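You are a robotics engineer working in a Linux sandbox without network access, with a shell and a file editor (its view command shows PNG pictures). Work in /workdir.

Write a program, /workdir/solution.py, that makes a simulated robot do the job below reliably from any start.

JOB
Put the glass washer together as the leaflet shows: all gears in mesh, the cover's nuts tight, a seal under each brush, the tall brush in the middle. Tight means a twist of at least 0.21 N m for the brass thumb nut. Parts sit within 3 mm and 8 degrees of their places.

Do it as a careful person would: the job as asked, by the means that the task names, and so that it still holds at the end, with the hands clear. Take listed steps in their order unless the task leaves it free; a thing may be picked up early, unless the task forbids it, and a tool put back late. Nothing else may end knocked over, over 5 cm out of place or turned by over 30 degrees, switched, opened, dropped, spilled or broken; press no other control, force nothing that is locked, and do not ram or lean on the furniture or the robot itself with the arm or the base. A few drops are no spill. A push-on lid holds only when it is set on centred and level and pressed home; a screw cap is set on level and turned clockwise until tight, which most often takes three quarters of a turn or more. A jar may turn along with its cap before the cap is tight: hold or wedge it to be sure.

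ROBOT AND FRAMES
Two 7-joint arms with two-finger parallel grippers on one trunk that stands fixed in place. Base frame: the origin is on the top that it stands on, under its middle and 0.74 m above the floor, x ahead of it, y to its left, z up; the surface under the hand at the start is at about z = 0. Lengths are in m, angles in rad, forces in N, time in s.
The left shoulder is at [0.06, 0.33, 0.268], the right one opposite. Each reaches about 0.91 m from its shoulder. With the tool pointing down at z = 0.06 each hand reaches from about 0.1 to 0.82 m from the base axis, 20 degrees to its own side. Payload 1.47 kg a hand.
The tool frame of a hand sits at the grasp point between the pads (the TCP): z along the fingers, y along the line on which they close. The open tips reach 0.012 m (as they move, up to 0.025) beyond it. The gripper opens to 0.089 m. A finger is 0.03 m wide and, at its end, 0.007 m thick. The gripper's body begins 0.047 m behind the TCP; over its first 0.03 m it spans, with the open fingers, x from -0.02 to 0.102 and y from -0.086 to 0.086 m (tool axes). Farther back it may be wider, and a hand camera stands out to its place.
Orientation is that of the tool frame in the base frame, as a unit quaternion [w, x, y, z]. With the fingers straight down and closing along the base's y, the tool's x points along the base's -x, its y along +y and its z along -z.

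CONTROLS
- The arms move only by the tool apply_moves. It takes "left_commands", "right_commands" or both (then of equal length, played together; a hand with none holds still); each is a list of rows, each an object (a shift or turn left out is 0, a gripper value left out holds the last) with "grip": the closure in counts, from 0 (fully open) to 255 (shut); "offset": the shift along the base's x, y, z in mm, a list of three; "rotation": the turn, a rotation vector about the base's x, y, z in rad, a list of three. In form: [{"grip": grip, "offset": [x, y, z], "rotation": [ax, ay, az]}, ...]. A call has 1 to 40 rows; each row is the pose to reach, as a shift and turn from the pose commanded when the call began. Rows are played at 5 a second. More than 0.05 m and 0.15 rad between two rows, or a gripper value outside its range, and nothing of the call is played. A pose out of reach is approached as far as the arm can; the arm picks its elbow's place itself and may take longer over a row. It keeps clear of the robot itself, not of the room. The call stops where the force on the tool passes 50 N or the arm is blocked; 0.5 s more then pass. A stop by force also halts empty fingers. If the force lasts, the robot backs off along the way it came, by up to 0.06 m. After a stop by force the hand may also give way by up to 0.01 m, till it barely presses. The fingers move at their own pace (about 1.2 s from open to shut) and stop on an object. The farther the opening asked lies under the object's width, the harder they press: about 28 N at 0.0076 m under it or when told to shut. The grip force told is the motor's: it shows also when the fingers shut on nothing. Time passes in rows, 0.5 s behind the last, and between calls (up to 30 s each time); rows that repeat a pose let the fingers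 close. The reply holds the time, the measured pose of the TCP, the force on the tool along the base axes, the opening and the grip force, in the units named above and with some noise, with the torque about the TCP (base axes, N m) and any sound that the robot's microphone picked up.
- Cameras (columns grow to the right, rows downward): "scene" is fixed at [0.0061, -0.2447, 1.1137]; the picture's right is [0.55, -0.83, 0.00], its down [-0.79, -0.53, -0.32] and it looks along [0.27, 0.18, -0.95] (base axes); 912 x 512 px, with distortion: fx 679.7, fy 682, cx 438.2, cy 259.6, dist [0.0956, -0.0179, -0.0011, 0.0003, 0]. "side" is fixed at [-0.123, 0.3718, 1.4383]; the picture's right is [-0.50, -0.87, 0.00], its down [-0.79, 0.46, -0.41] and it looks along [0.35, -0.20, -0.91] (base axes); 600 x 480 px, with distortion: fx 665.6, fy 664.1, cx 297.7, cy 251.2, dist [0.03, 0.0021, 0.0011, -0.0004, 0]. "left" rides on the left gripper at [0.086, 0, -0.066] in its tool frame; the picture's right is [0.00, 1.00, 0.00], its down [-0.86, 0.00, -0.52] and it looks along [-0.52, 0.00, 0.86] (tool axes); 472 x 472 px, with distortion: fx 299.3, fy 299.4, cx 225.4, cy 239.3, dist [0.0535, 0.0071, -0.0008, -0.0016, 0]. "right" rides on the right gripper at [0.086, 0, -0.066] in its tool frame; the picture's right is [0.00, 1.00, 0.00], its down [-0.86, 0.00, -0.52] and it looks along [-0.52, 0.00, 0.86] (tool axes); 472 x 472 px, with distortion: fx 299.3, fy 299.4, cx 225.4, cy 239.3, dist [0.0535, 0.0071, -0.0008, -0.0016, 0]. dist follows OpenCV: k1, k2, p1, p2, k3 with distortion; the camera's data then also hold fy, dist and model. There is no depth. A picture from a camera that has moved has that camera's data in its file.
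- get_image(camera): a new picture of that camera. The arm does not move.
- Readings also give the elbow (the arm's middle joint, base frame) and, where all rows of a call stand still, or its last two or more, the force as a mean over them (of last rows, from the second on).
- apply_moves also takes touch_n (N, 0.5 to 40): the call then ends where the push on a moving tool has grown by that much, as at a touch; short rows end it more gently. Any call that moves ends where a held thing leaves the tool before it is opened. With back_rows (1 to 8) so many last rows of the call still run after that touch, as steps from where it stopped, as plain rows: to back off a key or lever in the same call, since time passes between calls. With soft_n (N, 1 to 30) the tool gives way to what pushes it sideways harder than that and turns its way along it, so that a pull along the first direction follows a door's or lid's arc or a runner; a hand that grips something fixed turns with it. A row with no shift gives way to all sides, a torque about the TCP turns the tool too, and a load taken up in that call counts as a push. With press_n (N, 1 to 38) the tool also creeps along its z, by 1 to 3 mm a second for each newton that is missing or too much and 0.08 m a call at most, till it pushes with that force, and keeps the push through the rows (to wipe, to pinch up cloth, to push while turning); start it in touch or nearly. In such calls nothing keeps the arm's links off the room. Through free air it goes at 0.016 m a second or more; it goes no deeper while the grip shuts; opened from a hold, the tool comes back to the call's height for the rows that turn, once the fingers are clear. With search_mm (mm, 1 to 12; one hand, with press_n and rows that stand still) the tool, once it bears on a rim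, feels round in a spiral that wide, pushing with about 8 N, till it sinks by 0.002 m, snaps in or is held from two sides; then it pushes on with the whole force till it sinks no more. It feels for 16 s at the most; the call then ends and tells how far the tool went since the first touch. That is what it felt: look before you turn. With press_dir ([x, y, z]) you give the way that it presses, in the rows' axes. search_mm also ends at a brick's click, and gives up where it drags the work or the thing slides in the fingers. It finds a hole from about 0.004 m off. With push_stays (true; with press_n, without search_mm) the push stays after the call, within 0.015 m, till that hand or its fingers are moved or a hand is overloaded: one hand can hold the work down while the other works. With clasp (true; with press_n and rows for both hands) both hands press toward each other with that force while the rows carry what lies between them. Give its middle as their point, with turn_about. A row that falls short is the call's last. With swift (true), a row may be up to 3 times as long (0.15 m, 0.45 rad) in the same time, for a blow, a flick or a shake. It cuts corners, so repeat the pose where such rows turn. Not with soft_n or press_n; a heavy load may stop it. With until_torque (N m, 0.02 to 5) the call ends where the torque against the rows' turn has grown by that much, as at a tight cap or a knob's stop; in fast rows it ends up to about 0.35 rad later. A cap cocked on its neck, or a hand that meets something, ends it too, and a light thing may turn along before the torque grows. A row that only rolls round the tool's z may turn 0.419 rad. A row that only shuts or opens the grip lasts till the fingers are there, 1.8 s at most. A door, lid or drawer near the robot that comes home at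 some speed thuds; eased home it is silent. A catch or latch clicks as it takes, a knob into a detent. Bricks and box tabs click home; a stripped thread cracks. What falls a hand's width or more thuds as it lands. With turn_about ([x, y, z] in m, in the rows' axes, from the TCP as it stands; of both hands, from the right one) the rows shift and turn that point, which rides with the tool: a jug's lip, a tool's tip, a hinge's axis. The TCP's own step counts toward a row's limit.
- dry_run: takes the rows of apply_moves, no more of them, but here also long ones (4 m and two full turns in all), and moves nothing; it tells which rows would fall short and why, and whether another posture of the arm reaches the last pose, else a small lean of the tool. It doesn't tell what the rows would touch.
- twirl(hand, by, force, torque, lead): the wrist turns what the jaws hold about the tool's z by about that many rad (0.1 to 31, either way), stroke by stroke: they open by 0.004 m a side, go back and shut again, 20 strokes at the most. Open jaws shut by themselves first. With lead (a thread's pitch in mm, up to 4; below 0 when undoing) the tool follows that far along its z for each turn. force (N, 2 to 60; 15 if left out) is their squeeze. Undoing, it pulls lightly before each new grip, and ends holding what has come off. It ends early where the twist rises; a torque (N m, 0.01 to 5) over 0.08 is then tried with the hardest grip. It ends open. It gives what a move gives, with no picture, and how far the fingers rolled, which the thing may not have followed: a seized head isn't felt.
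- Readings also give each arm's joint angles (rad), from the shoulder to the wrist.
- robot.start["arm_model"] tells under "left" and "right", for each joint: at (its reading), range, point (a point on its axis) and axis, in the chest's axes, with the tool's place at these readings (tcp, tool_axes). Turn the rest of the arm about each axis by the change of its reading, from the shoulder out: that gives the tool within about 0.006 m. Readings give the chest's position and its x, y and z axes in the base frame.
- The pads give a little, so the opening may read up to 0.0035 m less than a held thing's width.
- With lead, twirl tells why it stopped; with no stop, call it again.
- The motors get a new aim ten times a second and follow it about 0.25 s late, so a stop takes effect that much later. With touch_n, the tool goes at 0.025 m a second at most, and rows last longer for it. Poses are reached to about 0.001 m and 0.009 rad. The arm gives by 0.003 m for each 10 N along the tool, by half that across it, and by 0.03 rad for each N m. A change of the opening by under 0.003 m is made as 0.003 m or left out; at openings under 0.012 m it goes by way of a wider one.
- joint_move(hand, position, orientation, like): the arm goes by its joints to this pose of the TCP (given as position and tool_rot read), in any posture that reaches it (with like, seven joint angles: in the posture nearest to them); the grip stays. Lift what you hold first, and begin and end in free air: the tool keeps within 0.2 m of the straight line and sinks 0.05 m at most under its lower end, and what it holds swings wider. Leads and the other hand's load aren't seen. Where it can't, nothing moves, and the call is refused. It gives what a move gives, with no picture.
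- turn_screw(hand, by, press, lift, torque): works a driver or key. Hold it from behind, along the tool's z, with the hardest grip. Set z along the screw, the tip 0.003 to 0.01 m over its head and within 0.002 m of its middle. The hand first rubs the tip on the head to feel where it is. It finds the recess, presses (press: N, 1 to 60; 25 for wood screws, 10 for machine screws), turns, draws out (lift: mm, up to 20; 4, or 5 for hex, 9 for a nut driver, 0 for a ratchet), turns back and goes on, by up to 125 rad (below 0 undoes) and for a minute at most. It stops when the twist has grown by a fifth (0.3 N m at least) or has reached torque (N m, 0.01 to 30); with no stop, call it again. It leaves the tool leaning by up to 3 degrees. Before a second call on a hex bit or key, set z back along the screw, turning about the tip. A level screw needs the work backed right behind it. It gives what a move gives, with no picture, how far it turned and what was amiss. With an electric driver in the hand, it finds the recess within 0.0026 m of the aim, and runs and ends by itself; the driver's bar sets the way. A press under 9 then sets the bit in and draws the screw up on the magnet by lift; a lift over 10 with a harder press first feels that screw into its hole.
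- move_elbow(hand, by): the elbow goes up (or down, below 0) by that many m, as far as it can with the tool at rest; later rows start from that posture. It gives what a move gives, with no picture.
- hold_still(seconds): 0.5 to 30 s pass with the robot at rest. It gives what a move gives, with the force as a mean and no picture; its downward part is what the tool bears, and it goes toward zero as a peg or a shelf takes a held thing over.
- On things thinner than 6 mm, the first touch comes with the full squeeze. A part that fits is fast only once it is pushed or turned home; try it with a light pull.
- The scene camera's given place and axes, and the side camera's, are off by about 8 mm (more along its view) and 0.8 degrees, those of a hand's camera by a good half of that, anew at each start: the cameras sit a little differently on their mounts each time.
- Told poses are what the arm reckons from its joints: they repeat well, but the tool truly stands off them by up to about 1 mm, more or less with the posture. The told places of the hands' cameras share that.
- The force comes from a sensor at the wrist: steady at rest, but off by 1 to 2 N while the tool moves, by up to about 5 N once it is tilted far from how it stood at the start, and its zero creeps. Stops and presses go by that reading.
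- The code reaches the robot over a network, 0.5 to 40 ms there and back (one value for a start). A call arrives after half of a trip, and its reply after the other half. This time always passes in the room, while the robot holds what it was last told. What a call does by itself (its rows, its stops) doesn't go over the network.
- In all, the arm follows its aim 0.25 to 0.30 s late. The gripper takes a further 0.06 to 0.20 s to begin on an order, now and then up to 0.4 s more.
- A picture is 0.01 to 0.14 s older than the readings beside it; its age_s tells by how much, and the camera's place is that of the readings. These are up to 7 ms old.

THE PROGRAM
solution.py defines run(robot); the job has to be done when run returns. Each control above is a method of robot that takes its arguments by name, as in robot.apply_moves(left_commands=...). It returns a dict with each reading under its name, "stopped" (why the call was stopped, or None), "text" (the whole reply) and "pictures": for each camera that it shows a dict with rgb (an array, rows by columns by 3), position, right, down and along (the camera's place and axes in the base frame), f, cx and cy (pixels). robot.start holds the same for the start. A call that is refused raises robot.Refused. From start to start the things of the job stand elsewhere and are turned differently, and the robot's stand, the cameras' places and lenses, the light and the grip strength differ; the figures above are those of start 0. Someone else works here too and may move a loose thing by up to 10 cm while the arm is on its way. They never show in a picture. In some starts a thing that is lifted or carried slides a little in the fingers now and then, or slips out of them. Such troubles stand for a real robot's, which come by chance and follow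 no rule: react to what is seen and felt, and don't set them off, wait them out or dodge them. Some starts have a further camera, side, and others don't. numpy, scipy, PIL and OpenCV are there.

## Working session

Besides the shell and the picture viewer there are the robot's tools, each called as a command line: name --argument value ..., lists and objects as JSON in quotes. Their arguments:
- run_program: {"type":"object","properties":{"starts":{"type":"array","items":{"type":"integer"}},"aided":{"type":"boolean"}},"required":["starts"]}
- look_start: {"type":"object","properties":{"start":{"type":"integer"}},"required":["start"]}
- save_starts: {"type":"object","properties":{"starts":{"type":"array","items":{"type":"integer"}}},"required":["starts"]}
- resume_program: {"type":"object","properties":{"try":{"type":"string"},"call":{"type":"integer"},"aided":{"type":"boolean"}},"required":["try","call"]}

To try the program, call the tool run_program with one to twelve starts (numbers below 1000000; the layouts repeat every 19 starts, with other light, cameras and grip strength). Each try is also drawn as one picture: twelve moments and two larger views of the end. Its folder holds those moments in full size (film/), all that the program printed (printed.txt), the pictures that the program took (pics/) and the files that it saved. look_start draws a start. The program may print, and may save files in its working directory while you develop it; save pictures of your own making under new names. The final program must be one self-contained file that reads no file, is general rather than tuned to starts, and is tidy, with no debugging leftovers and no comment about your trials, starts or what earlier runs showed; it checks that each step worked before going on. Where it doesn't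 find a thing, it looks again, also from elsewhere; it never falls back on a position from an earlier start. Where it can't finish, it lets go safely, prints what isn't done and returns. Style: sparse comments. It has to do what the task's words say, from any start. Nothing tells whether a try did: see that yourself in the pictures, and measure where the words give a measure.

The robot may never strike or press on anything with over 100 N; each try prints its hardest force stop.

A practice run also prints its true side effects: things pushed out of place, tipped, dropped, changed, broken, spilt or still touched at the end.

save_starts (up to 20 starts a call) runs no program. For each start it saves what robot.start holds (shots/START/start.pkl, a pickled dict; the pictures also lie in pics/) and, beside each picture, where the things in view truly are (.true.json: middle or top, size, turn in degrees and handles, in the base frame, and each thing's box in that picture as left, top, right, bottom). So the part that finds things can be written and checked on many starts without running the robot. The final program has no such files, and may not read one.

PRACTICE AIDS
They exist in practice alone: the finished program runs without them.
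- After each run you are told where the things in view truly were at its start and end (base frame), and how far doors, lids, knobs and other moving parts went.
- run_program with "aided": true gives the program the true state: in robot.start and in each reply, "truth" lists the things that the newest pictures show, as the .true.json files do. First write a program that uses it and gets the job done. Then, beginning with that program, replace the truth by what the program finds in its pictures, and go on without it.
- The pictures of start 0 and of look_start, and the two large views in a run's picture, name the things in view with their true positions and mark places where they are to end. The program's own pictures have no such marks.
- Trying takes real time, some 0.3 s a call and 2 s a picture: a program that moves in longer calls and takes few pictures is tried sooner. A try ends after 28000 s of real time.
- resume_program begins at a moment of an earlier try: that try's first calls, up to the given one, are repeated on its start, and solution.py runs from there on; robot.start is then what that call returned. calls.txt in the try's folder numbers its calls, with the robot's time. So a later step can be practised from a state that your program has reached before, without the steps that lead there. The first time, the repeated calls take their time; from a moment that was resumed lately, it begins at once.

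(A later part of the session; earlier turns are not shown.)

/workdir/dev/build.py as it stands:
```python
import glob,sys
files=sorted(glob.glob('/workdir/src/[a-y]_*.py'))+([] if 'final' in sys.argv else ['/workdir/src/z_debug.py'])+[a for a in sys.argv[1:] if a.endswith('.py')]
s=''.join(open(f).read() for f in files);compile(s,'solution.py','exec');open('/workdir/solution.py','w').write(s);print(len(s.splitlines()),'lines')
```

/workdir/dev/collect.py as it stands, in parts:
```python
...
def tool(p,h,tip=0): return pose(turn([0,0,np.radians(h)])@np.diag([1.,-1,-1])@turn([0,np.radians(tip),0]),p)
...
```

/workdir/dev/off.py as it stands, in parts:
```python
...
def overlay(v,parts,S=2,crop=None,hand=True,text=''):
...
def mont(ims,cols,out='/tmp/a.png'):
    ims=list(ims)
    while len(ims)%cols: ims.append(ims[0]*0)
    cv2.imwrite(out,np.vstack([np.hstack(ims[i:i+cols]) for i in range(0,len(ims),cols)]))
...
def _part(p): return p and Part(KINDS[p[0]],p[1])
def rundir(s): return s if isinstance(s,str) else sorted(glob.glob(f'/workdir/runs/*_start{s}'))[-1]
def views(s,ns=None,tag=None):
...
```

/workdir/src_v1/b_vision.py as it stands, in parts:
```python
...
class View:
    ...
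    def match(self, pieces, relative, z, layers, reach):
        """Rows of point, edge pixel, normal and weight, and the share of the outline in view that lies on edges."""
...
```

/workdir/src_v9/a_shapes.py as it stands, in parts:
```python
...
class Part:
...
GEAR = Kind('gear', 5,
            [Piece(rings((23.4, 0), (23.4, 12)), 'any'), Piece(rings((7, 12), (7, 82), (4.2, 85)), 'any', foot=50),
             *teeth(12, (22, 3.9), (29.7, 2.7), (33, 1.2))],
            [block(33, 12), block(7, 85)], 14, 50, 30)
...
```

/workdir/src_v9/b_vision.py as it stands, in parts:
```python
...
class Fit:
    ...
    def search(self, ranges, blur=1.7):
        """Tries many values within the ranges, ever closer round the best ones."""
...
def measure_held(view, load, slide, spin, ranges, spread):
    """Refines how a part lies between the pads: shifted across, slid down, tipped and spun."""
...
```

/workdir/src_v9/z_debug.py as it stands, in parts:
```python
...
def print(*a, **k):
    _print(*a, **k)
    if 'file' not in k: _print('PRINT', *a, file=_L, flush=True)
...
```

run_program --starts '[307,308,309,310,311,312,313,314,315,316,317,318]'

```text
start 307: the program ran to its end; ended at 912 s after 611 calls; force stops 0; side effects: none; picture: runs/029_start307/film.png
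truly, at the start (base frame, m): glass washer base middle [0.321, 0.128, 0.044], turned -160.0 degrees; gear cover middle [0.398, 0.428, 0.016], turned -91.0 degrees; orange drive pinion middle [0.389, -0.27, 0.013], turned -85.0 degrees; white brush gear middle [0.284, -0.092, 0.048], turned -85.0 degrees; shaft seal middle [0.442, -0.062, 0.01], turned -85.0 degrees; short brush middle [0.154, 0.519, 0.055], turned -20.0 degrees; white brush gear middle [0.292, -0.185, 0.048], turned -85.0 degrees; shaft seal middle [0.447, -0.117, 0.01], turned -85.0 degrees; short brush middle [0.238, 0.43, 0.06], turned -91.0 degrees; white brush gear middle [0.252, -0.383, 0.043], turned -102.0 degrees; shaft seal middle [0.451, -0.172, 0.01], turned -85.0 degrees; short brush middle [0.237, 0.338, 0.06], turned -91.0 degrees; white brush gear middle [0.374, -0.085, 0.048], turned -85.0 degrees; shaft seal middle [0.455, -0.227, 0.01], turned -85.0 degrees; short brush middle [0.513, -0.067, 0.06], turned -85.0 degrees; white brush gear middle [0.381, -0.177, 0.048], turned -85.0 degrees
truly, at the end (base frame, m): glass washer base middle [0.321, 0.128, 0.044], turned -160.0 degrees; gear cover middle [0.322, 0.127, 0.079], turned -160.0 degrees; orange drive pinion middle [0.251, 0.059, 0.058], turned -107.0 degrees; white brush gear middle [0.346, 0.18, 0.093], turned -69.0 degrees; shaft seal middle [0.346, 0.181, 0.078], turned 154.0 degrees; short brush middle [0.346, 0.18, 0.138], turned -150.0 degrees; white brush gear middle [0.322, 0.127, 0.093], turned -58.0 degrees; shaft seal middle [0.374, 0.104, 0.078], turned -63.0 degrees; short brush middle [0.269, 0.152, 0.138], turned -130.0 degrees; white brush gear middle [0.297, 0.075, 0.093], turned -64.0 degrees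; shaft seal middle [0.322, 0.128, 0.094], turned -61.0 degrees; short brush middle [0.374, 0.104, 0.138], turned 139.0 degrees; white brush gear middle [0.269, 0.152, 0.093], turned -41.0 degrees; shaft seal middle [0.297, 0.075, 0.078], turned -43.0 degrees; short brush middle [0.297, 0.074, 0.138], turned -155.0 degrees; white brush gear middle [0.374, 0.103, 0.093], turned -64.0 degrees
sim 912 s, real 2435 s, cpu 58 s

start 308: the program ran to its end; ended at 952 s after 635 calls; force stops 0; side effects: none; picture: runs/029_start308/film.png
truly, at the start (base frame, m): glass washer base middle [0.308, 0.003, 0.044], turned -178.0 degrees; gear cover middle [0.364, 0.276, 0.016], turned -89.0 degrees; orange drive pinion middle [0.267, -0.438, 0.013], turned -91.0 degrees; white brush gear middle [0.18, -0.251, 0.048], turned -91.0 degrees; shaft seal middle [0.34, -0.236, 0.01], turned -91.0 degrees; short brush middle [0.186, 0.397, 0.06], turned 175.0 degrees; white brush gear middle [0.178, -0.344, 0.048], turned -91.0 degrees; shaft seal middle [0.339, -0.291, 0.01], turned -91.0 degrees; short brush middle [0.204, 0.273, 0.06], turned -89.0 degrees; shaft seal middle [0.338, -0.346, 0.01], turned -91.0 degrees; short brush middle [0.206, 0.181, 0.06], turned -89.0 degrees; white brush gear middle [0.27, -0.252, 0.048], turned -91.0 degrees; shaft seal middle [0.338, -0.401, 0.01], turned -91.0 degrees; short brush middle [0.41, -0.247, 0.06], turned -91.0 degrees; white brush gear middle [0.268, -0.345, 0.048], turned -91.0 degrees; shaft seal middle [0.337, -0.456, 0.01], turned -91.0 degrees
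truly, at the end (base frame, m): glass washer base middle [0.308, 0.003, 0.044], turned -178.0 degrees; gear cover middle [0.308, 0.002, 0.079], turned -178.0 degrees; orange drive pinion middle [0.22, -0.041, 0.058], turned -125.0 degrees; white brush gear middle [0.265, 0.043, 0.093], turned -58.0 degrees; shaft seal middle [0.348, 0.046, 0.078], turned 151.0 degrees; short brush middle [0.348, 0.045, 0.138], turned 27.0 degrees; white brush gear middle [0.35, -0.037, 0.093], turned -51.0 degrees; shaft seal middle [0.35, -0.036, 0.078], turned -2.0 degrees; short brush middle [0.265, 0.043, 0.138], turned -117.0 degrees; shaft seal middle [0.308, 0.003, 0.094], turned -28.0 degrees; short brush middle [0.35, -0.037, 0.138], turned -117.0 degrees; white brush gear middle [0.348, 0.045, 0.093], turned 2.0 degrees; shaft seal middle [0.268, -0.04, 0.078], turned -38.0 degrees; short brush middle [0.268, -0.04, 0.138], turned -29.0 degrees; white brush gear middle [0.308, 0.002, 0.093], turned -17.0 degrees; shaft seal middle [0.265, 0.043, 0.078], turned -71.0 degrees
Setback: the seal slipped out of the hand
Setback: the hand met something at the seal
sim 952 s, real 2501 s, cpu 60 s

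start 309: the program ran to its end; ended at 965 s after 634 calls; force stops 0; side effects: none; picture: runs/029_start309/film.png
truly, at the start (base frame, m): glass washer base middle [0.28, -0.069, 0.044], turned 15.0 degrees; gear cover middle [0.419, 0.213, 0.016], turned -89.0 degrees; orange drive pinion middle [0.371, -0.463, 0.013], turned -83.0 degrees; white brush gear middle [0.259, -0.288, 0.048], turned -83.0 degrees; shaft seal middle [0.416, -0.253, 0.01], turned -83.0 degrees; short brush middle [0.12, 0.211, 0.055], turned 5.0 degrees; white brush gear middle [0.27, -0.381, 0.048], turned -83.0 degrees; shaft seal middle [0.423, -0.307, 0.01], turned -83.0 degrees; short brush middle [0.259, 0.211, 0.06], turned -89.0 degrees; white brush gear middle [0.156, -0.517, 0.043], turned -168.0 degrees; shaft seal middle [0.429, -0.362, 0.01], turned -83.0 degrees; short brush middle [0.26, 0.119, 0.06], turned -89.0 degrees; white brush gear middle [0.349, -0.278, 0.048], turned -83.0 degrees; shaft seal middle [0.436, -0.417, 0.01], turned -83.0 degrees; short brush middle [0.487, -0.254, 0.06], turned -83.0 degrees; white brush gear middle [0.36, -0.37, 0.048], turned -83.0 degrees
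truly, at the end (base frame, m): glass washer base middle [0.28, -0.069, 0.044], turned 15.0 degrees; gear cover middle [0.281, -0.07, 0.079], turned -165.0 degrees; orange drive pinion middle [0.356, -0.006, 0.058], turned -68.0 degrees; white brush gear middle [0.252, -0.119, 0.093], turned -37.0 degrees; shaft seal middle [0.252, -0.119, 0.078], turned 145.0 degrees; short brush middle [0.309, -0.018, 0.138], turned -10.0 degrees; white brush gear middle [0.281, -0.069, 0.093], turned -9.0 degrees; shaft seal middle [0.231, -0.04, 0.078], turned 7.0 degrees; short brush middle [0.23, -0.04, 0.138], turned -134.0 degrees; white brush gear middle [0.309, -0.018, 0.093], turned -94.0 degrees; shaft seal middle [0.281, -0.069, 0.094], turned -38.0 degrees; short brush middle [0.33, -0.098, 0.138], turned -75.0 degrees; white brush gear middle [0.33, -0.098, 0.093], turned -38.0 degrees; shaft seal middle [0.31, -0.018, 0.078], turned -40.0 degrees; short brush middle [0.252, -0.119, 0.138], turned -38.0 degrees; white brush gear middle [0.23, -0.04, 0.093], turned -38.0 degrees
Setback: the seal slipped out of the hand
sim 965 s, real 2527 s, cpu 53 s

start 310: the program ran to its end; ended at 924 s after 625 calls; force stops 0; side effects: none; picture: runs/029_start310/film.png
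truly, at the start (base frame, m): glass washer base middle [0.292, 0.15, 0.044], turned -88.0 degrees; gear cover middle [0.391, 0.465, 0.016], turned -88.0 degrees; orange drive pinion middle [0.327, -0.235, 0.013], turned -90.0 degrees; white brush gear middle [0.237, -0.05, 0.048], turned -90.0 degrees; shaft seal middle [0.396, -0.032, 0.01], turned -90.0 degrees; short brush middle [0.212, 0.587, 0.06], turned -5.0 degrees; white brush gear middle [0.237, -0.143, 0.048], turned -90.0 degrees; shaft seal middle [0.397, -0.087, 0.01], turned -90.0 degrees; short brush middle [0.231, 0.46, 0.06], turned -88.0 degrees; white brush gear middle [0.237, -0.236, 0.048], turned -90.0 degrees; shaft seal middle [0.397, -0.142, 0.01], turned -90.0 degrees; short brush middle [0.234, 0.368, 0.06], turned -88.0 degrees; white brush gear middle [0.327, -0.049, 0.048], turned -90.0 degrees; shaft seal middle [0.397, -0.197, 0.01], turned -90.0 degrees; short brush middle [0.467, -0.042, 0.06], turned -90.0 degrees; white brush gear middle [0.327, -0.142, 0.048], turned -90.0 degrees
truly, at the end (base frame, m): glass washer base middle [0.292, 0.15, 0.044], turned -88.0 degrees; gear cover middle [0.293, 0.15, 0.079], turned -87.0 degrees; orange drive pinion middle [0.337, 0.062, 0.058], turned -68.0 degrees; white brush gear middle [0.249, 0.189, 0.093], turned -88.0 degrees; shaft seal middle [0.25, 0.19, 0.078], turned 178.0 degrees; short brush middle [0.331, 0.193, 0.138], turned -92.0 degrees; white brush gear middle [0.331, 0.193, 0.093], turned -58.0 degrees; shaft seal middle [0.331, 0.193, 0.078], turned -86.0 degrees; short brush middle [0.249, 0.189, 0.138], turned -145.0 degrees; white brush gear middle [0.335, 0.111, 0.093], turned -53.0 degrees; shaft seal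 middle [0.293, 0.15, 0.094], turned -53.0 degrees; short brush middle [0.335, 0.111, 0.138], turned -176.0 degrees; white brush gear middle [0.253, 0.107, 0.093], turned -88.0 degrees; shaft seal middle [0.335, 0.111, 0.078], turned -18.0 degrees; short brush middle [0.253, 0.107, 0.138], turned 153.0 degrees; white brush gear middle [0.292, 0.15, 0.093], turned -44.0 degrees
sim 924 s, real 2502 s, cpu 56 s

start 311: the program ran to its end; ended at 996 s after 669 calls; force stops 0; side effects: none; picture: runs/029_start311/film.png
truly, at the start (base frame, m): glass washer base middle [0.389, 0.051, 0.044], turned 0.0 degrees; gear cover middle [0.399, 0.37, 0.016], turned -87.0 degrees; orange drive pinion middle [0.378, -0.329, 0.013], turned -87.0 degrees; white brush gear middle [0.279, -0.148, 0.048], turned -87.0 degrees; shaft seal middle [0.438, -0.123, 0.01], turned -87.0 degrees; short brush middle [0.156, 0.38, 0.055], turned -102.0 degrees; white brush gear middle [0.284, -0.241, 0.048], turned -87.0 degrees; shaft seal middle [0.441, -0.178, 0.01], turned -87.0 degrees; short brush middle [0.239, 0.362, 0.06], turned -87.0 degrees; white brush gear middle [0.172, -0.398, 0.043], turned 70.0 degrees; shaft seal middle [0.444, -0.233, 0.01], turned -87.0 degrees; short brush middle [0.244, 0.27, 0.06], turned -87.0 degrees; white brush gear middle [0.369, -0.143, 0.048], turned -87.0 degrees; shaft seal middle [0.446, -0.288, 0.01], turned -87.0 degrees; short brush middle [0.509, -0.13, 0.06], turned -87.0 degrees; white brush gear middle [0.374, -0.236, 0.048], turned -87.0 degrees
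truly, at the end (base frame, m): glass washer base middle [0.389, 0.051, 0.044], turned 0.0 degrees; gear cover middle [0.39, 0.05, 0.079], turned 180.0 degrees; orange drive pinion middle [0.479, 0.091, 0.058], turned 96.0 degrees; white brush gear middle [0.348, 0.01, 0.093], turned -54.0 degrees; shaft seal middle [0.348, 0.01, 0.078], turned 150.0 degrees; short brush middle [0.348, 0.092, 0.138], turned 109.0 degrees; white brush gear middle [0.389, 0.051, 0.093], turned -24.0 degrees; shaft seal middle [0.348, 0.093, 0.078], turned -12.0 degrees; short brush middle [0.431, 0.092, 0.138], turned 122.0 degrees; white brush gear middle [0.43, 0.091, 0.093], turned 132.0 degrees; shaft seal middle [0.389, 0.051, 0.094], turned -27.0 degrees; short brush middle [0.348, 0.01, 0.138], turned -177.0 degrees; white brush gear middle [0.43, 0.009, 0.093], turned -84.0 degrees; shaft seal middle [0.431, 0.091, 0.078], turned -57.0 degrees; short brush middle [0.43, 0.009, 0.138], turned -179.0 degrees; white brush gear middle [0.348, 0.092, 0.093], turned -23.0 degrees
Setback: the gear is not in the hand as it should be
sim 996 s, real 2705 s, cpu 64 s

start 312: the program ran to its end; ended at 916 s after 608 calls; force stops 0; side effects: none; picture: runs/029_start312/film.png
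truly, at the start (base frame, m): glass washer base middle [0.292, 0.034, 0.044], turned -16.0 degrees; gear cover middle [0.4, 0.325, 0.016], turned -91.0 degrees; orange drive pinion middle [0.355, -0.383, 0.013], turned -87.0 degrees; white brush gear middle [0.254, -0.203, 0.048], turned -87.0 degrees; shaft seal middle [0.413, -0.176, 0.01], turned -87.0 degrees; white brush gear middle [0.259, -0.296, 0.048], turned -87.0 degrees; shaft seal middle [0.416, -0.231, 0.01], turned -87.0 degrees; short brush middle [0.24, 0.328, 0.06], turned -91.0 degrees; white brush gear middle [0.265, -0.388, 0.048], turned -87.0 degrees; shaft seal middle [0.419, -0.286, 0.01], turned -87.0 degrees; short brush middle [0.238, 0.236, 0.06], turned -91.0 degrees; white brush gear middle [0.344, -0.197, 0.048], turned -87.0 degrees; shaft seal middle [0.422, -0.341, 0.01], turned -87.0 degrees; short brush middle [0.483, -0.182, 0.06], turned -87.0 degrees; white brush gear middle [0.349, -0.29, 0.048], turned -87.0 degrees; shaft seal middle [0.426, -0.396, 0.01], turned -87.0 degrees
truly, at the end (base frame, m): glass washer base middle [0.292, 0.034, 0.044], turned -16.0 degrees; gear cover middle [0.293, 0.034, 0.079], turned 164.0 degrees; short brush middle [0.264, 0.085, 0.138], turned 18.0 degrees; white brush gear middle [0.293, 0.034, 0.093], turned -40.0 degrees; shaft seal middle [0.265, 0.085, 0.078], turned -27.0 degrees; short brush middle [0.343, 0.062, 0.138], turned 163.0 degrees; shaft seal middle [0.293, 0.034, 0.094], turned -42.0 degrees; short brush middle [0.241, 0.006, 0.138], turned -137.0 degrees; short brush middle [0.32, -0.016, 0.138], turned -43.0 degrees; white brush gear middle [0.264, 0.085, 0.093], turned -9.0 degrees; tall brush middle [0.293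, 0.034, 0.174], turned -73.0 degrees; brass thumb nut middle [0.391, 0.005, 0.081], turned 12.0 degrees; brass thumb nut middle [0.194, 0.063, 0.081], turned 37.0 degrees; washer gear tray middle [0.374, -0.289, 0.015], turned -87.0 degrees; washer cover tray middle [0.34, 0.326, 0.015], turned -91.0 degrees; glass washer leaflet middle [0.636, 0.325, 0.133], turned -90.0 degrees
sim 916 s, real 2419 s, cpu 52 s

start 313: the program ran to its end; ended at 929 s after 642 calls; force stops 0; side effects: none; picture: runs/029_start313/film.png
truly, at the start (base frame, m): glass washer base middle [0.274, 0.153, 0.044], turned 177.0 degrees; gear cover middle [0.415, 0.419, 0.016], turned -90.0 degrees; orange drive pinion middle [0.327, -0.272, 0.013], turned -89.0 degrees; white brush gear middle [0.235, -0.087, 0.048], turned -89.0 degrees; shaft seal middle [0.395, -0.068, 0.01], turned -89.0 degrees; short brush middle [0.114, 0.445, 0.055], turned -137.0 degrees; white brush gear middle [0.236, -0.18, 0.048], turned -89.0 degrees; shaft seal middle [0.395, -0.123, 0.01], turned -89.0 degrees; short brush middle [0.255, 0.419, 0.06], turned -90.0 degrees; white brush gear middle [0.227, -0.385, 0.043], turned -106.0 degrees; shaft seal middle [0.396, -0.178, 0.01], turned -89.0 degrees; short brush middle [0.255, 0.327, 0.06], turned -90.0 degrees; white brush gear middle [0.325, -0.086, 0.048], turned -89.0 degrees; shaft seal middle [0.397, -0.233, 0.01], turned -89.0 degrees; short brush middle [0.465, -0.078, 0.06], turned -89.0 degrees; white brush gear middle [0.326, -0.179, 0.048], turned -89.0 degrees
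truly, at the end (base frame, m): glass washer base middle [0.274, 0.153, 0.044], turned 177.0 degrees; gear cover middle [0.274, 0.152, 0.079], turned 177.0 degrees; orange drive pinion middle [0.182, 0.117, 0.058], turned -131.0 degrees; white brush gear middle [0.316, 0.192, 0.093], turned -86.0 degrees; shaft seal middle [0.317, 0.192, 0.078], turned 147.0 degrees; short brush middle [0.235, 0.196, 0.138], turned 100.0 degrees; white brush gear middle [0.274, 0.153, 0.093], turned -26.0 degrees; shaft seal middle [0.313, 0.11, 0.078], turned -87.0 degrees; short brush middle [0.316, 0.192, 0.138], turned -123.0 degrees; white brush gear middle [0.231, 0.114, 0.093], turned -53.0 degrees; shaft seal middle [0.274, 0.153, 0.094], turned -59.0 degrees; short brush middle [0.231, 0.114, 0.138], turned -123.0 degrees; white brush gear middle [0.235, 0.196, 0.093], turned -58.0 degrees; shaft seal middle [0.23, 0.114, 0.078], turned -34.0 degrees; short brush middle [0.312, 0.11, 0.138], turned -63.0 degrees; white brush gear middle [0.312, 0.11, 0.093], turned -57.0 degrees
sim 929 s, real 2480 s, cpu 52 s

start 314: the program ran to its end; ended at 1006 s after 672 calls; force stops 0; side effects: none; picture: runs/029_start314/film.png
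truly, at the start (base frame, m): glass washer base middle [0.243, 0.067, 0.044], turned 21.0 degrees; gear cover middle [0.366, 0.371, 0.016], turned -90.0 degrees; orange drive pinion middle [0.279, -0.326, 0.013], turned -91.0 degrees; white brush gear middle [0.192, -0.139, 0.048], turned -91.0 degrees; shaft seal middle [0.352, -0.124, 0.01], turned -91.0 degrees; short brush middle [0.221, 0.499, 0.06], turned 98.0 degrees; white brush gear middle [0.19, -0.232, 0.048], turned -91.0 degrees; shaft seal middle [0.351, -0.179, 0.01], turned -91.0 degrees; short brush middle [0.206, 0.371, 0.06], turned -90.0 degrees; white brush gear middle [0.189, -0.325, 0.048], turned -91.0 degrees; shaft seal middle [0.35, -0.234, 0.01], turned -91.0 degrees; short brush middle [0.206, 0.279, 0.06], turned -90.0 degrees; white brush gear middle [0.282, -0.14, 0.048], turned -91.0 degrees; shaft seal middle [0.35, -0.289, 0.01], turned -91.0 degrees; short brush middle [0.422, -0.135, 0.06], turned -91.0 degrees; white brush gear middle [0.28, -0.233, 0.048], turned -91.0 degrees
truly, at the end (base frame, m): glass washer base middle [0.242, 0.065, 0.044], turned 21.0 degrees; gear cover middle [0.243, 0.065, 0.079], turned -159.0 degrees; orange drive pinion middle [0.311, 0.136, 0.058], turned -63.0 degrees; white brush gear middle [0.296, 0.042, 0.093], turned -59.0 degrees; shaft seal middle [0.219, 0.013, 0.078], turned 169.0 degrees; short brush middle [0.266, 0.119, 0.138], turned -1.0 degrees; white brush gear middle [0.189, 0.089, 0.093], turned -34.0 degrees; shaft seal middle [0.189, 0.089, 0.078], turned 25.0 degrees; short brush middle [0.189, 0.089, 0.138], turned 170.0 degrees; white brush gear middle [0.266, 0.119, 0.093], turned -30.0 degrees; shaft seal middle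 [0.243, 0.066, 0.094], turned -61.0 degrees; short brush middle [0.295, 0.043, 0.138], turned -129.0 degrees; white brush gear middle [0.219, 0.012, 0.093], turned -64.0 degrees; shaft seal middle [0.266, 0.119, 0.078], turned -45.0 degrees; short brush middle [0.219, 0.012, 0.138], turned 170.0 degrees; white brush gear middle [0.243, 0.066, 0.093], turned -32.0 degrees
Setback: the seal slipped out of the hand
sim 1006 s, real 2921 s, cpu 61 s

start 315: the program ran to its end; ended at 1017 s after 696 calls; force stops 0; side effects: none; picture: runs/029_start315/film.png
truly, at the start (base frame, m): glass washer base middle [0.366, 0.013, 0.044], turned -90.0 degrees; gear cover middle [0.398, 0.358, 0.016], turned -81.0 degrees; orange drive pinion middle [0.327, -0.374, 0.013], turned -89.0 degrees; white brush gear middle [0.232, -0.191, 0.048], turned -89.0 degrees; shaft seal middle [0.392, -0.17, 0.01], turned -89.0 degrees; short brush middle [0.204, 0.399, 0.06], turned -157.0 degrees; white brush gear middle [0.235, -0.284, 0.048], turned -89.0 degrees; shaft seal middle [0.393, -0.225, 0.01], turned -89.0 degrees; short brush middle [0.24, 0.333, 0.06], turned -81.0 degrees; white brush gear middle [0.221, -0.476, 0.043], turned 134.0 degrees; shaft seal middle [0.395, -0.28, 0.01], turned -89.0 degrees; short brush middle [0.254, 0.242, 0.06], turned -81.0 degrees; white brush gear middle [0.322, -0.188, 0.048], turned -89.0 degrees; shaft seal middle [0.396, -0.335, 0.01], turned -89.0 degrees; short brush middle [0.462, -0.178, 0.06], turned -89.0 degrees; white brush gear middle [0.325, -0.281, 0.048], turned -89.0 degrees
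truly, at the end (base frame, m): glass washer base middle [0.366, 0.013, 0.044], turned -90.0 degrees; gear cover middle [0.368, 0.012, 0.079], turned -90.0 degrees; orange drive pinion middle [0.407, -0.077, 0.058], turned 7.0 degrees; white brush gear middle [0.325, 0.054, 0.093], turned -24.0 degrees; shaft seal middle [0.326, 0.054, 0.078], turned -150.0 degrees; short brush middle [0.408, 0.054, 0.138], turned 23.0 degrees; white brush gear middle [0.367, 0.012, 0.093], turned -25.0 degrees; shaft seal middle [0.408, 0.054, 0.078], turned -25.0 degrees; short brush middle [0.325, 0.054, 0.138], turned -171.0 degrees; white brush gear middle [0.408, -0.028, 0.093], turned 158.0 degrees; shaft seal middle [0.367, 0.013, 0.094], turned -28.0 degrees; short brush middle [0.408, -0.028, 0.138], turned 159.0 degrees; white brush gear middle [0.326, -0.028, 0.093], turned -54.0 degrees; shaft seal middle [0.408, -0.028, 0.078], turned -21.0 degrees; short brush middle [0.326, -0.028, 0.138], turned -59.0 degrees; white brush gear middle [0.408, 0.054, 0.093], turned -23.0 degrees
Setback: the gear is not where it was seen
Setback: the cover slipped out of the hand
sim 1017 s, real 2779 s, cpu 77 s

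start 316: the program ran to its end; ended at 984 s after 650 calls; force stops 0; side effects: none; picture: runs/029_start316/film.png
truly, at the start (base frame, m): glass washer base middle [0.31, 0.113, 0.044], turned 169.0 degrees; gear cover middle [0.386, 0.416, 0.016], turned -90.0 degrees; orange drive pinion middle [0.313, -0.281, 0.013], turned -91.0 degrees; white brush gear middle [0.224, -0.094, 0.048], turned -91.0 degrees; shaft seal middle [0.385, -0.079, 0.01], turned -91.0 degrees; short brush middle [0.144, 0.493, 0.055], turned -10.0 degrees; white brush gear middle [0.224, -0.187, 0.048], turned -91.0 degrees; shaft seal middle [0.384, -0.134, 0.01], turned -91.0 degrees; short brush middle [0.226, 0.415, 0.06], turned -90.0 degrees; white brush gear middle [0.229, -0.373, 0.043], turned 47.0 degrees; shaft seal middle [0.384, -0.189, 0.01], turned -91.0 degrees; short brush middle [0.226, 0.323, 0.06], turned -90.0 degrees; white brush gear middle [0.314, -0.095, 0.048], turned -91.0 degrees; shaft seal middle [0.383, -0.244, 0.01], turned -91.0 degrees; short brush middle [0.454, -0.089, 0.06], turned -91.0 degrees; white brush gear middle [0.314, -0.188, 0.048], turned -91.0 degrees
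truly, at the end (base frame, m): glass washer base middle [0.31, 0.112, 0.044], turned 169.0 degrees; gear cover middle [0.311, 0.112, 0.079], turned 169.0 degrees; orange drive pinion middle [0.214, 0.09, 0.058], turned 176.0 degrees; white brush gear middle [0.342, 0.064, 0.093], turned -95.0 degrees; shaft seal middle [0.359, 0.145, 0.078], turned 138.0 degrees; short brush middle [0.278, 0.161, 0.138], turned -112.0 degrees; white brush gear middle [0.262, 0.08, 0.093], turned -30.0 degrees; shaft seal middle [0.343, 0.065, 0.078], turned -91.0 degrees; short brush middle [0.358, 0.145, 0.138], turned 139.0 degrees; white brush gear middle [0.278, 0.161, 0.093], turned -65.0 degrees; shaft seal middle [0.31, 0.112, 0.094], turned -69.0 degrees; short brush middle [0.262, 0.081, 0.138], turned -126.0 degrees; white brush gear middle [0.358, 0.145, 0.093], turned -64.0 degrees; shaft seal middle [0.262, 0.081, 0.078], turned -45.0 degrees; short brush middle [0.343, 0.064, 0.138], turned -72.0 degrees; white brush gear middle [0.31, 0.112, 0.093], turned -65.0 degrees
Setback: the gear is not where it was seen
sim 984 s, real 2688 s, cpu 64 s

start 317: the program ran to its end; ended at 940 s after 643 calls; force stops 0; side effects: none; picture: runs/029_start317/film.png
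truly, at the start (base frame, m): glass washer base middle [0.248, 0.125, 0.044], turned 14.0 degrees; gear cover middle [0.357, 0.43, 0.016], turned -87.0 degrees; orange drive pinion middle [0.272, -0.279, 0.013], turned -88.0 degrees; white brush gear middle [0.174, -0.097, 0.048], turned -88.0 degrees; shaft seal middle [0.333, -0.073, 0.01], turned -88.0 degrees; short brush middle [0.154, 0.506, 0.06], turned -110.0 degrees; white brush gear middle [0.178, -0.19, 0.048], turned -88.0 degrees; shaft seal middle [0.336, -0.128, 0.01], turned -88.0 degrees; short brush middle [0.197, 0.421, 0.06], turned -87.0 degrees; white brush gear middle [0.182, -0.283, 0.048], turned -88.0 degrees; shaft seal middle [0.338, -0.183, 0.01], turned -88.0 degrees; short brush middle [0.202, 0.329, 0.06], turned -87.0 degrees; white brush gear middle [0.264, -0.093, 0.048], turned -88.0 degrees; shaft seal middle [0.34, -0.238, 0.01], turned -88.0 degrees; short brush middle [0.403, -0.08, 0.06], turned -88.0 degrees; white brush gear middle [0.268, -0.186, 0.048], turned -88.0 degrees
truly, at the end (base frame, m): glass washer base middle [0.248, 0.125, 0.044], turned 14.0 degrees; gear cover middle [0.249, 0.125, 0.079], turned -166.0 degrees; orange drive pinion middle [0.325, 0.187, 0.058], turned 111.0 degrees; white brush gear middle [0.218, 0.075, 0.093], turned -39.0 degrees; shaft seal middle [0.218, 0.076, 0.078], turned 167.0 degrees; short brush middle [0.277, 0.175, 0.138], turned 114.0 degrees; white brush gear middle [0.248, 0.125, 0.093], turned -40.0 degrees; shaft seal middle [0.198, 0.155, 0.078], turned -71.0 degrees; short brush middle [0.198, 0.155, 0.138], turned -163.0 degrees; white brush gear middle [0.277, 0.175, 0.093], turned 24.0 degrees; shaft seal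 middle [0.248, 0.126, 0.094], turned -42.0 degrees; short brush middle [0.297, 0.096, 0.138], turned -132.0 degrees; white brush gear middle [0.297, 0.096, 0.093], turned -68.0 degrees; shaft seal middle [0.278, 0.176, 0.078], turned -15.0 degrees; short brush middle [0.218, 0.075, 0.138], turned 77.0 degrees; white brush gear middle [0.198, 0.155, 0.093], turned -38.0 degrees
sim 940 s, real 2520 s, cpu 59 s

start 318: the program ran to its end; ended at 1052 s after 698 calls; force stops 0; side effects: none; picture: runs/029_start318/film.png
truly, at the start (base frame, m): glass washer base middle [0.293, 0.147, 0.044], turned -91.0 degrees; gear cover middle [0.366, 0.478, 0.016], turned -90.0 degrees; orange drive pinion middle [0.28, -0.234, 0.013], turned -90.0 degrees; white brush gear middle [0.19, -0.048, 0.048], turned -90.0 degrees; shaft seal middle [0.35, -0.031, 0.01], turned -90.0 degrees; short brush middle [0.017, 0.455, 0.055], turned -100.0 degrees; white brush gear middle [0.19, -0.141, 0.048], turned -90.0 degrees; shaft seal middle [0.35, -0.086, 0.01], turned -90.0 degrees; short brush middle [0.206, 0.478, 0.06], turned -90.0 degrees; white brush gear middle [0.19, -0.234, 0.048], turned -90.0 degrees; shaft seal middle [0.35, -0.141, 0.01], turned -90.0 degrees; short brush middle [0.206, 0.386, 0.06], turned -90.0 degrees; white brush gear middle [0.28, -0.048, 0.048], turned -90.0 degrees; shaft seal middle [0.35, -0.196, 0.01], turned -90.0 degrees; short brush middle [0.42, -0.041, 0.06], turned -90.0 degrees; white brush gear middle [0.28, -0.141, 0.048], turned -90.0 degrees
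truly, at the end (base frame, m): glass washer base middle [0.293, 0.147, 0.044], turned -91.0 degrees; gear cover middle [0.293, 0.147, 0.079], turned -91.0 degrees; shaft seal middle [0.253, 0.19, 0.078], turned 29.0 degrees; short brush middle [0.335, 0.187, 0.138], turned 109.0 degrees; white brush gear middle [0.293, 0.147, 0.093], turned -49.0 degrees; short brush middle [0.252, 0.189, 0.138], turned -151.0 degrees; shaft seal middle [0.293, 0.147, 0.094], turned -60.0 degrees; short brush middle [0.251, 0.108, 0.138], turned 179.0 degrees; white brush gear middle [0.253, 0.189, 0.093], turned -92.0 degrees; short brush middle [0.332, 0.105, 0.138], turned -61.0 degrees; tall brush middle [0.293, 0.147, 0.174], turned -91.0 degrees; brass thumb nut middle [0.29, 0.044, 0.081], turned 15.0 degrees; brass thumb nut middle [0.295, 0.25, 0.081], turned 19.0 degrees; blue t-shirt middle [0.428, -0.407, 0.049], its own corners (two of the hem, then the upper outer ends) [[0.546, -0.41, 0.007], [0.403, -0.421, 0.006], [0.543, -0.342, 0.006], [0.501, -0.47, 0.006]], the middle of its top edge [0.291, -0.384, 0.009], 12% lying open; laundry basket middle [0.425, -0.404, 0.04], turned -90.0 degrees; glass washer leaflet middle [0.589, 0.513, 0.133], turned -89.0 degrees
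Setback: the seal is not where it was seen
Setback: the short brush is not where it was seen
sim 1052 s, real 2800 s, cpu 84 s
```

```bash
cd /workdir; python dev/build.py final; cat > dev/ends.py <<'E'
import cv2,glob,sys,numpy as np
ims=[]
for d in sorted(glob.glob(f'/workdir/runs/{sys.argv[1]}_start*')):
    i=cv2.imread(sorted(glob.glob(d+'/film/*.png'))[-1]);i=cv2.resize(i[70:290,170:430],None,fx=1.4,fy=1.4,interpolation=cv2.INTER_CUBIC)
    cv2.putText(i,d.split('start')[1],(4,18),0,.6,(0,255,255),2);ims.append(i)
while len(ims)%4: ims.append(ims[0]*0)
cv2.imwrite('/tmp/a.png',np.vstack([np.hstack(ims[k:k+4]) for k in range(0,len(ims),4)]))
E
python dev/ends.py 029; grep -l 'blocked\|leant\|hardest' runs/029*/log.txt; for s in 311 315 316 318; do echo == $s; grep -B7 -E 'PRINT Setback: the (gear|seal|short brush) is not' runs/029_start$s/log.txt | grep -E 'HELD|MEASURE|PRINT|insert' | sed -E 's/ [0-9.]+ \([0-9]+\)//; s/ q \[[^]]*\]//; s/ +/ /g' | cut -c1-150; done
```

```text
1688 lines
== 311
 HELD 81 gear [18.2 0.13 16.12] [-149. 117. -224.] share 0.48
 HELD 81 gear [18.39 0.15 13.11] [135. 149. 197.] share 0.49
 HELD 81 gear [13.45 0.11 22.89] [-17. 7. -29.] share 0.52
 HELD 81 gear [12.19 0.2 23.85] [-19. -46. -34.] share 0.48
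 HELD 81 gear [12.94 0.05 24.17] [51. 25. 85.] share 0.42
 HELD 81 gear [19.07 0.15 18.98] [ -97. 94. -150.] share 0.47
 HELD 81 gear [15.36 0.12 21.46] [125. 35. 206.] share 0.47
PRINT Setback: the gear is not in the hand as it should be
== 315
 MEASURE 129 gear slack 6 [ 323.45 -281.81 5. ] moved [-1.99 -1.02] -6.38 share 0.23
 MEASURE 129 gear slack 18 [ 316.76 -298.12 5. ] moved [ -8.68 -17.33] -0.52 share 0.35
PRINT Setback: the gear is not where it was seen
== 316
 MEASURE 75 gear slack 6 [ 222.34 -365.24 0. ] moved [-6.71 7.79] 12.33 share 0.15
 MEASURE 75 gear slack 18 [ 208.22 -361.14 0. ] moved [-20.83 11.9 ] 4.88 share 0.21
PRINT Setback: the gear is not where it was seen
== 318
 MEASURE 500 seal slack 6 [ 354.37 -252.35 5. ] moved [ 4.9 -0.7] -0.00 share 0.36
 MEASURE 500 seal slack 18 [ 329.2 -254.48 5. ] moved [-20.27 -2.84] 0.00 share 0.31
PRINT Setback: the seal is not where it was seen
 MEASURE 552 short brush slack 6 [ 515.43 -362.97 0. ] moved [ 3.17 -3.3 ] 0.00 share 0.42
 MEASURE 552 short brush slack 18 [ 515.53 -362.92 0. ] moved [ 3.27 -3.25] 0.00 share 0.43
PRINT Setback: the short brush is not where it was seen
```

View /tmp/a.png

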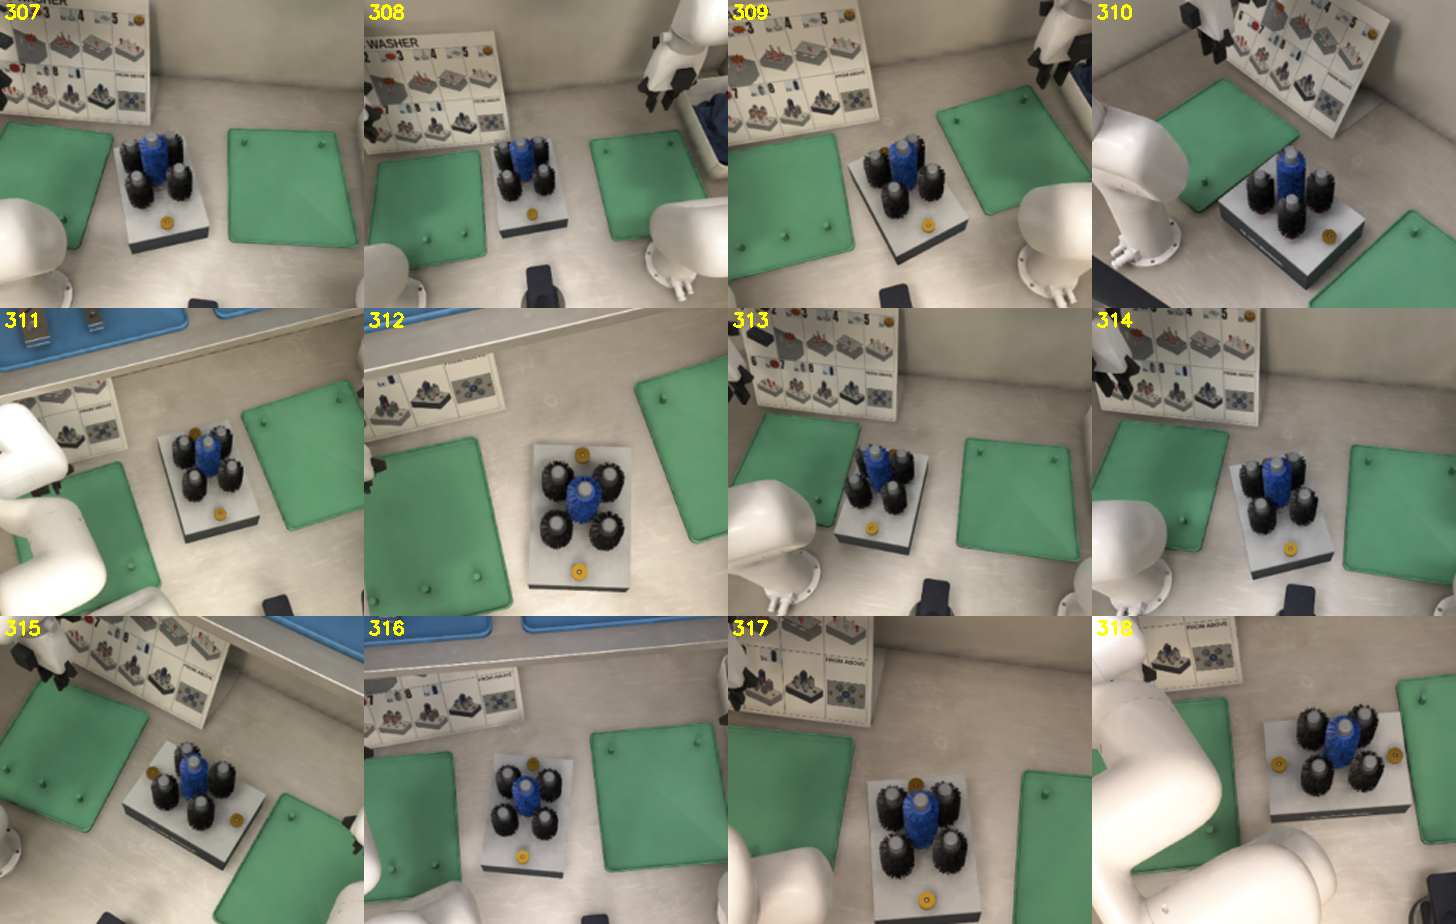

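```bash
cd /workdir; python - <<'E'
import glob,re,collections,numpy as np
np.set_printoptions(precision=2,linewidth=200)
D=collections.defaultdict(list);H=collections.defaultdict(list)
for f in glob.glob('runs/02[12479]_*/log.txt'):
    B={};G={}
    for l in open(f):
        m=re.match(r'  MEASURE (\d+) ([a-z ]+) slack (6|18) .*share ([\d.]+)',l)
        if m: B[m[1],m[2]]=max(B.get((m[1],m[2]),0),float(m[4]))
        m=re.match(r'  HELD (\d+) ([a-z ]+) \[.*share ([\d.]+)',l)
        if m: G[m[1],m[2]]=max(G.get((m[1],m[2]),0),float(m[3]))
    for (n,k),v in B.items(): D[k].append(v)
    for (n,k),v in G.items(): H[k].append((v,f.split('/')[1][9:],n))
for k,v in D.items(): print(k,len(v),np.sort(v)[:16])
for k,v in H.items(): print('held',k,len(v),sorted(v)[:5])
E
grep -h 'HELD 81 ' runs/029_start311/log.txt | head -5; grep -h 'screw_down/roll' runs/029*/log.txt | head -0
python - <<'E'
import glob,re
for f in sorted(glob.glob('/workdir/runs/029_*/log.txt')):
    L=[l for l in open(f) if l[0].isdigit()];out=[]
    for a,b in zip(L,L[1:]):
        if 'screw_down/roll' in a and 'screw_down' not in b: out.append(re.search(r' g (\S+)',a)[1]+'N:'+re.search(r' M (\S+)',a)[1]+'/'+re.search(r' M (\S+)',b)[1])
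    print(f.split('/')[3][9:],out,end='; ')
E
cd dev; ./py <<'E'
V=views(311,[81]);v=list(V.values())[0]
R={r['n']:r for r in pickle.load(open(rundir(311)+'/views.pkl','rb'))}[81]
load=off._part(R['load'])
pose,share=measure_held(v,load,3,0,(0,6,3000/60),(.05,9,3));print(share)
a=overlay(v,[Part(GEAR,v.tool@pose)],S=3,crop=((v.tool@load.pose)[:3,3],520));b=overlay(v,[],S=3,crop=((v.tool@load.pose)[:3,3],520),hand=False)
mont([a,b],2)
E
```

```text
pinion 66 [0.23 0.27 0.5  0.84 0.84 0.85 0.85 0.85 0.85 0.85 0.86 0.86 0.86 0.86 0.86 0.86]
gear 314 [0.21 0.21 0.21 0.34 0.35 0.54 0.54 0.63 0.7  0.74 0.74 0.74 0.75 0.75 0.75 0.75]
cover 62 [0.88 0.9  0.9  0.91 0.91 0.91 0.92 0.92 0.92 0.93 0.93 0.93 0.93 0.93 0.93 0.93]
nut 124 [0.73 0.75 0.79 0.79 0.8  0.8  0.81 0.81 0.81 0.82 0.83 0.83 0.83 0.83 0.83 0.84]
seal 316 [0.26 0.36 0.38 0.73 0.74 0.75 0.75 0.75 0.76 0.77 0.77 0.77 0.77 0.77 0.77 0.77]
short brush 229 [0.43 0.44 0.46 0.5  0.51 0.51 0.68 0.69 0.69 0.69 0.69 0.7  0.71 0.71 0.71 0.72]
tall brush 58 [0.66 0.67 0.67 0.7  0.72 0.73 0.73 0.73 0.73 0.75 0.75 0.75 0.75 0.75 0.75 0.76]
held pinion 72 [(0.65, '71', '65'), (0.82, '129', '94'), (0.84, '74', '62'), (0.85, '125', '62'), (0.86, '120', '95')]
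held gear 309 [(0.49, '87', '120'), (0.52, '311', '81'), (0.79, '80', '120'), (0.8, '121', '80'), (0.81, '115', '140')]
held cover 59 [(0.67, '130', '182'), (0.72, '71', '250'), (0.75, '87', '222'), (0.77, '79', '182'), (0.78, '106', '207')]
held nut 120 [(0.81, '113', '197'), (0.81, '125', '283'), (0.81, '310', '205'), (0.81, '86', '217'), (0.83, '310', '288')]
held seal 289 [(0.45, '83', '494'), (0.6, '109', '478'), (0.67, '81', '516'), (0.68, '115', '512'), (0.69, '308', '514')]
held short brush 223 [(0.72, '76', '582'), (0.75, '70', '572'), (0.77, '134', '561'), (0.78, '116', '570'), (0.78, '128', '575')]
held tall brush 55 [(0.72, '126', '598'), (0.74, '81', '628'), (0.77, '71', '700'), (0.78, '122', '628'), (0.78, '309', '627')]
  HELD 81 gear [-0.4   0.04 -0.66] [-21.  -0. -36.] share 0.30
  HELD 81 gear [-1.25  0.04 -2.39] [-22. -79. -41.] share 0.30
  HELD 81 gear [  3.37   0.04 -15.74] [ -2. 151.  -3.] share 0.36
  HELD 81 gear [5.97 0.13 6.42] [ -78.   -5. -136.] share 0.34
  HELD 81 gear [10.48 -0.01  0.69] [ 88.  82. 139.] share 0.30
307 ['22.2N:-0.15/-0.01', '22.1N:-0.09/-0.02']; 308 ['28.0N:-0.09/-0.01', '27.8N:-0.04/-0.02']; 309 ['27.8N:0.11/-0.01', '28.0N:0.37/0.01']; 310 ['28.0N:0.31/0.00', '28.0N:0.35/0.01']; 311 ['23.1N:-0.21/0.01', '23.1N:-0.01/0.01']; 312 ['26.7N:0.31/-0.01', '26.9N:0.34/0.00']; 313 ['28.0N:-0.10/0.00', '27.8N:0.31/0.01']; 314 ['27.8N:0.37/0.00', '27.6N:0.37/0.00']; 315 ['27.5N:0.34/0.00', '27.9N:-0.16/0.00']; 316 ['28.5N:0.29/-0.02', '28.5N:0.30/-0.03']; 317 ['27.0N:0.40/0.00', '26.6N:-0.03/-0.01']; 318 ['25.7N:0.33/0.00', '25.4N:-0.09/0.01']; 0.31085043988269795
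```

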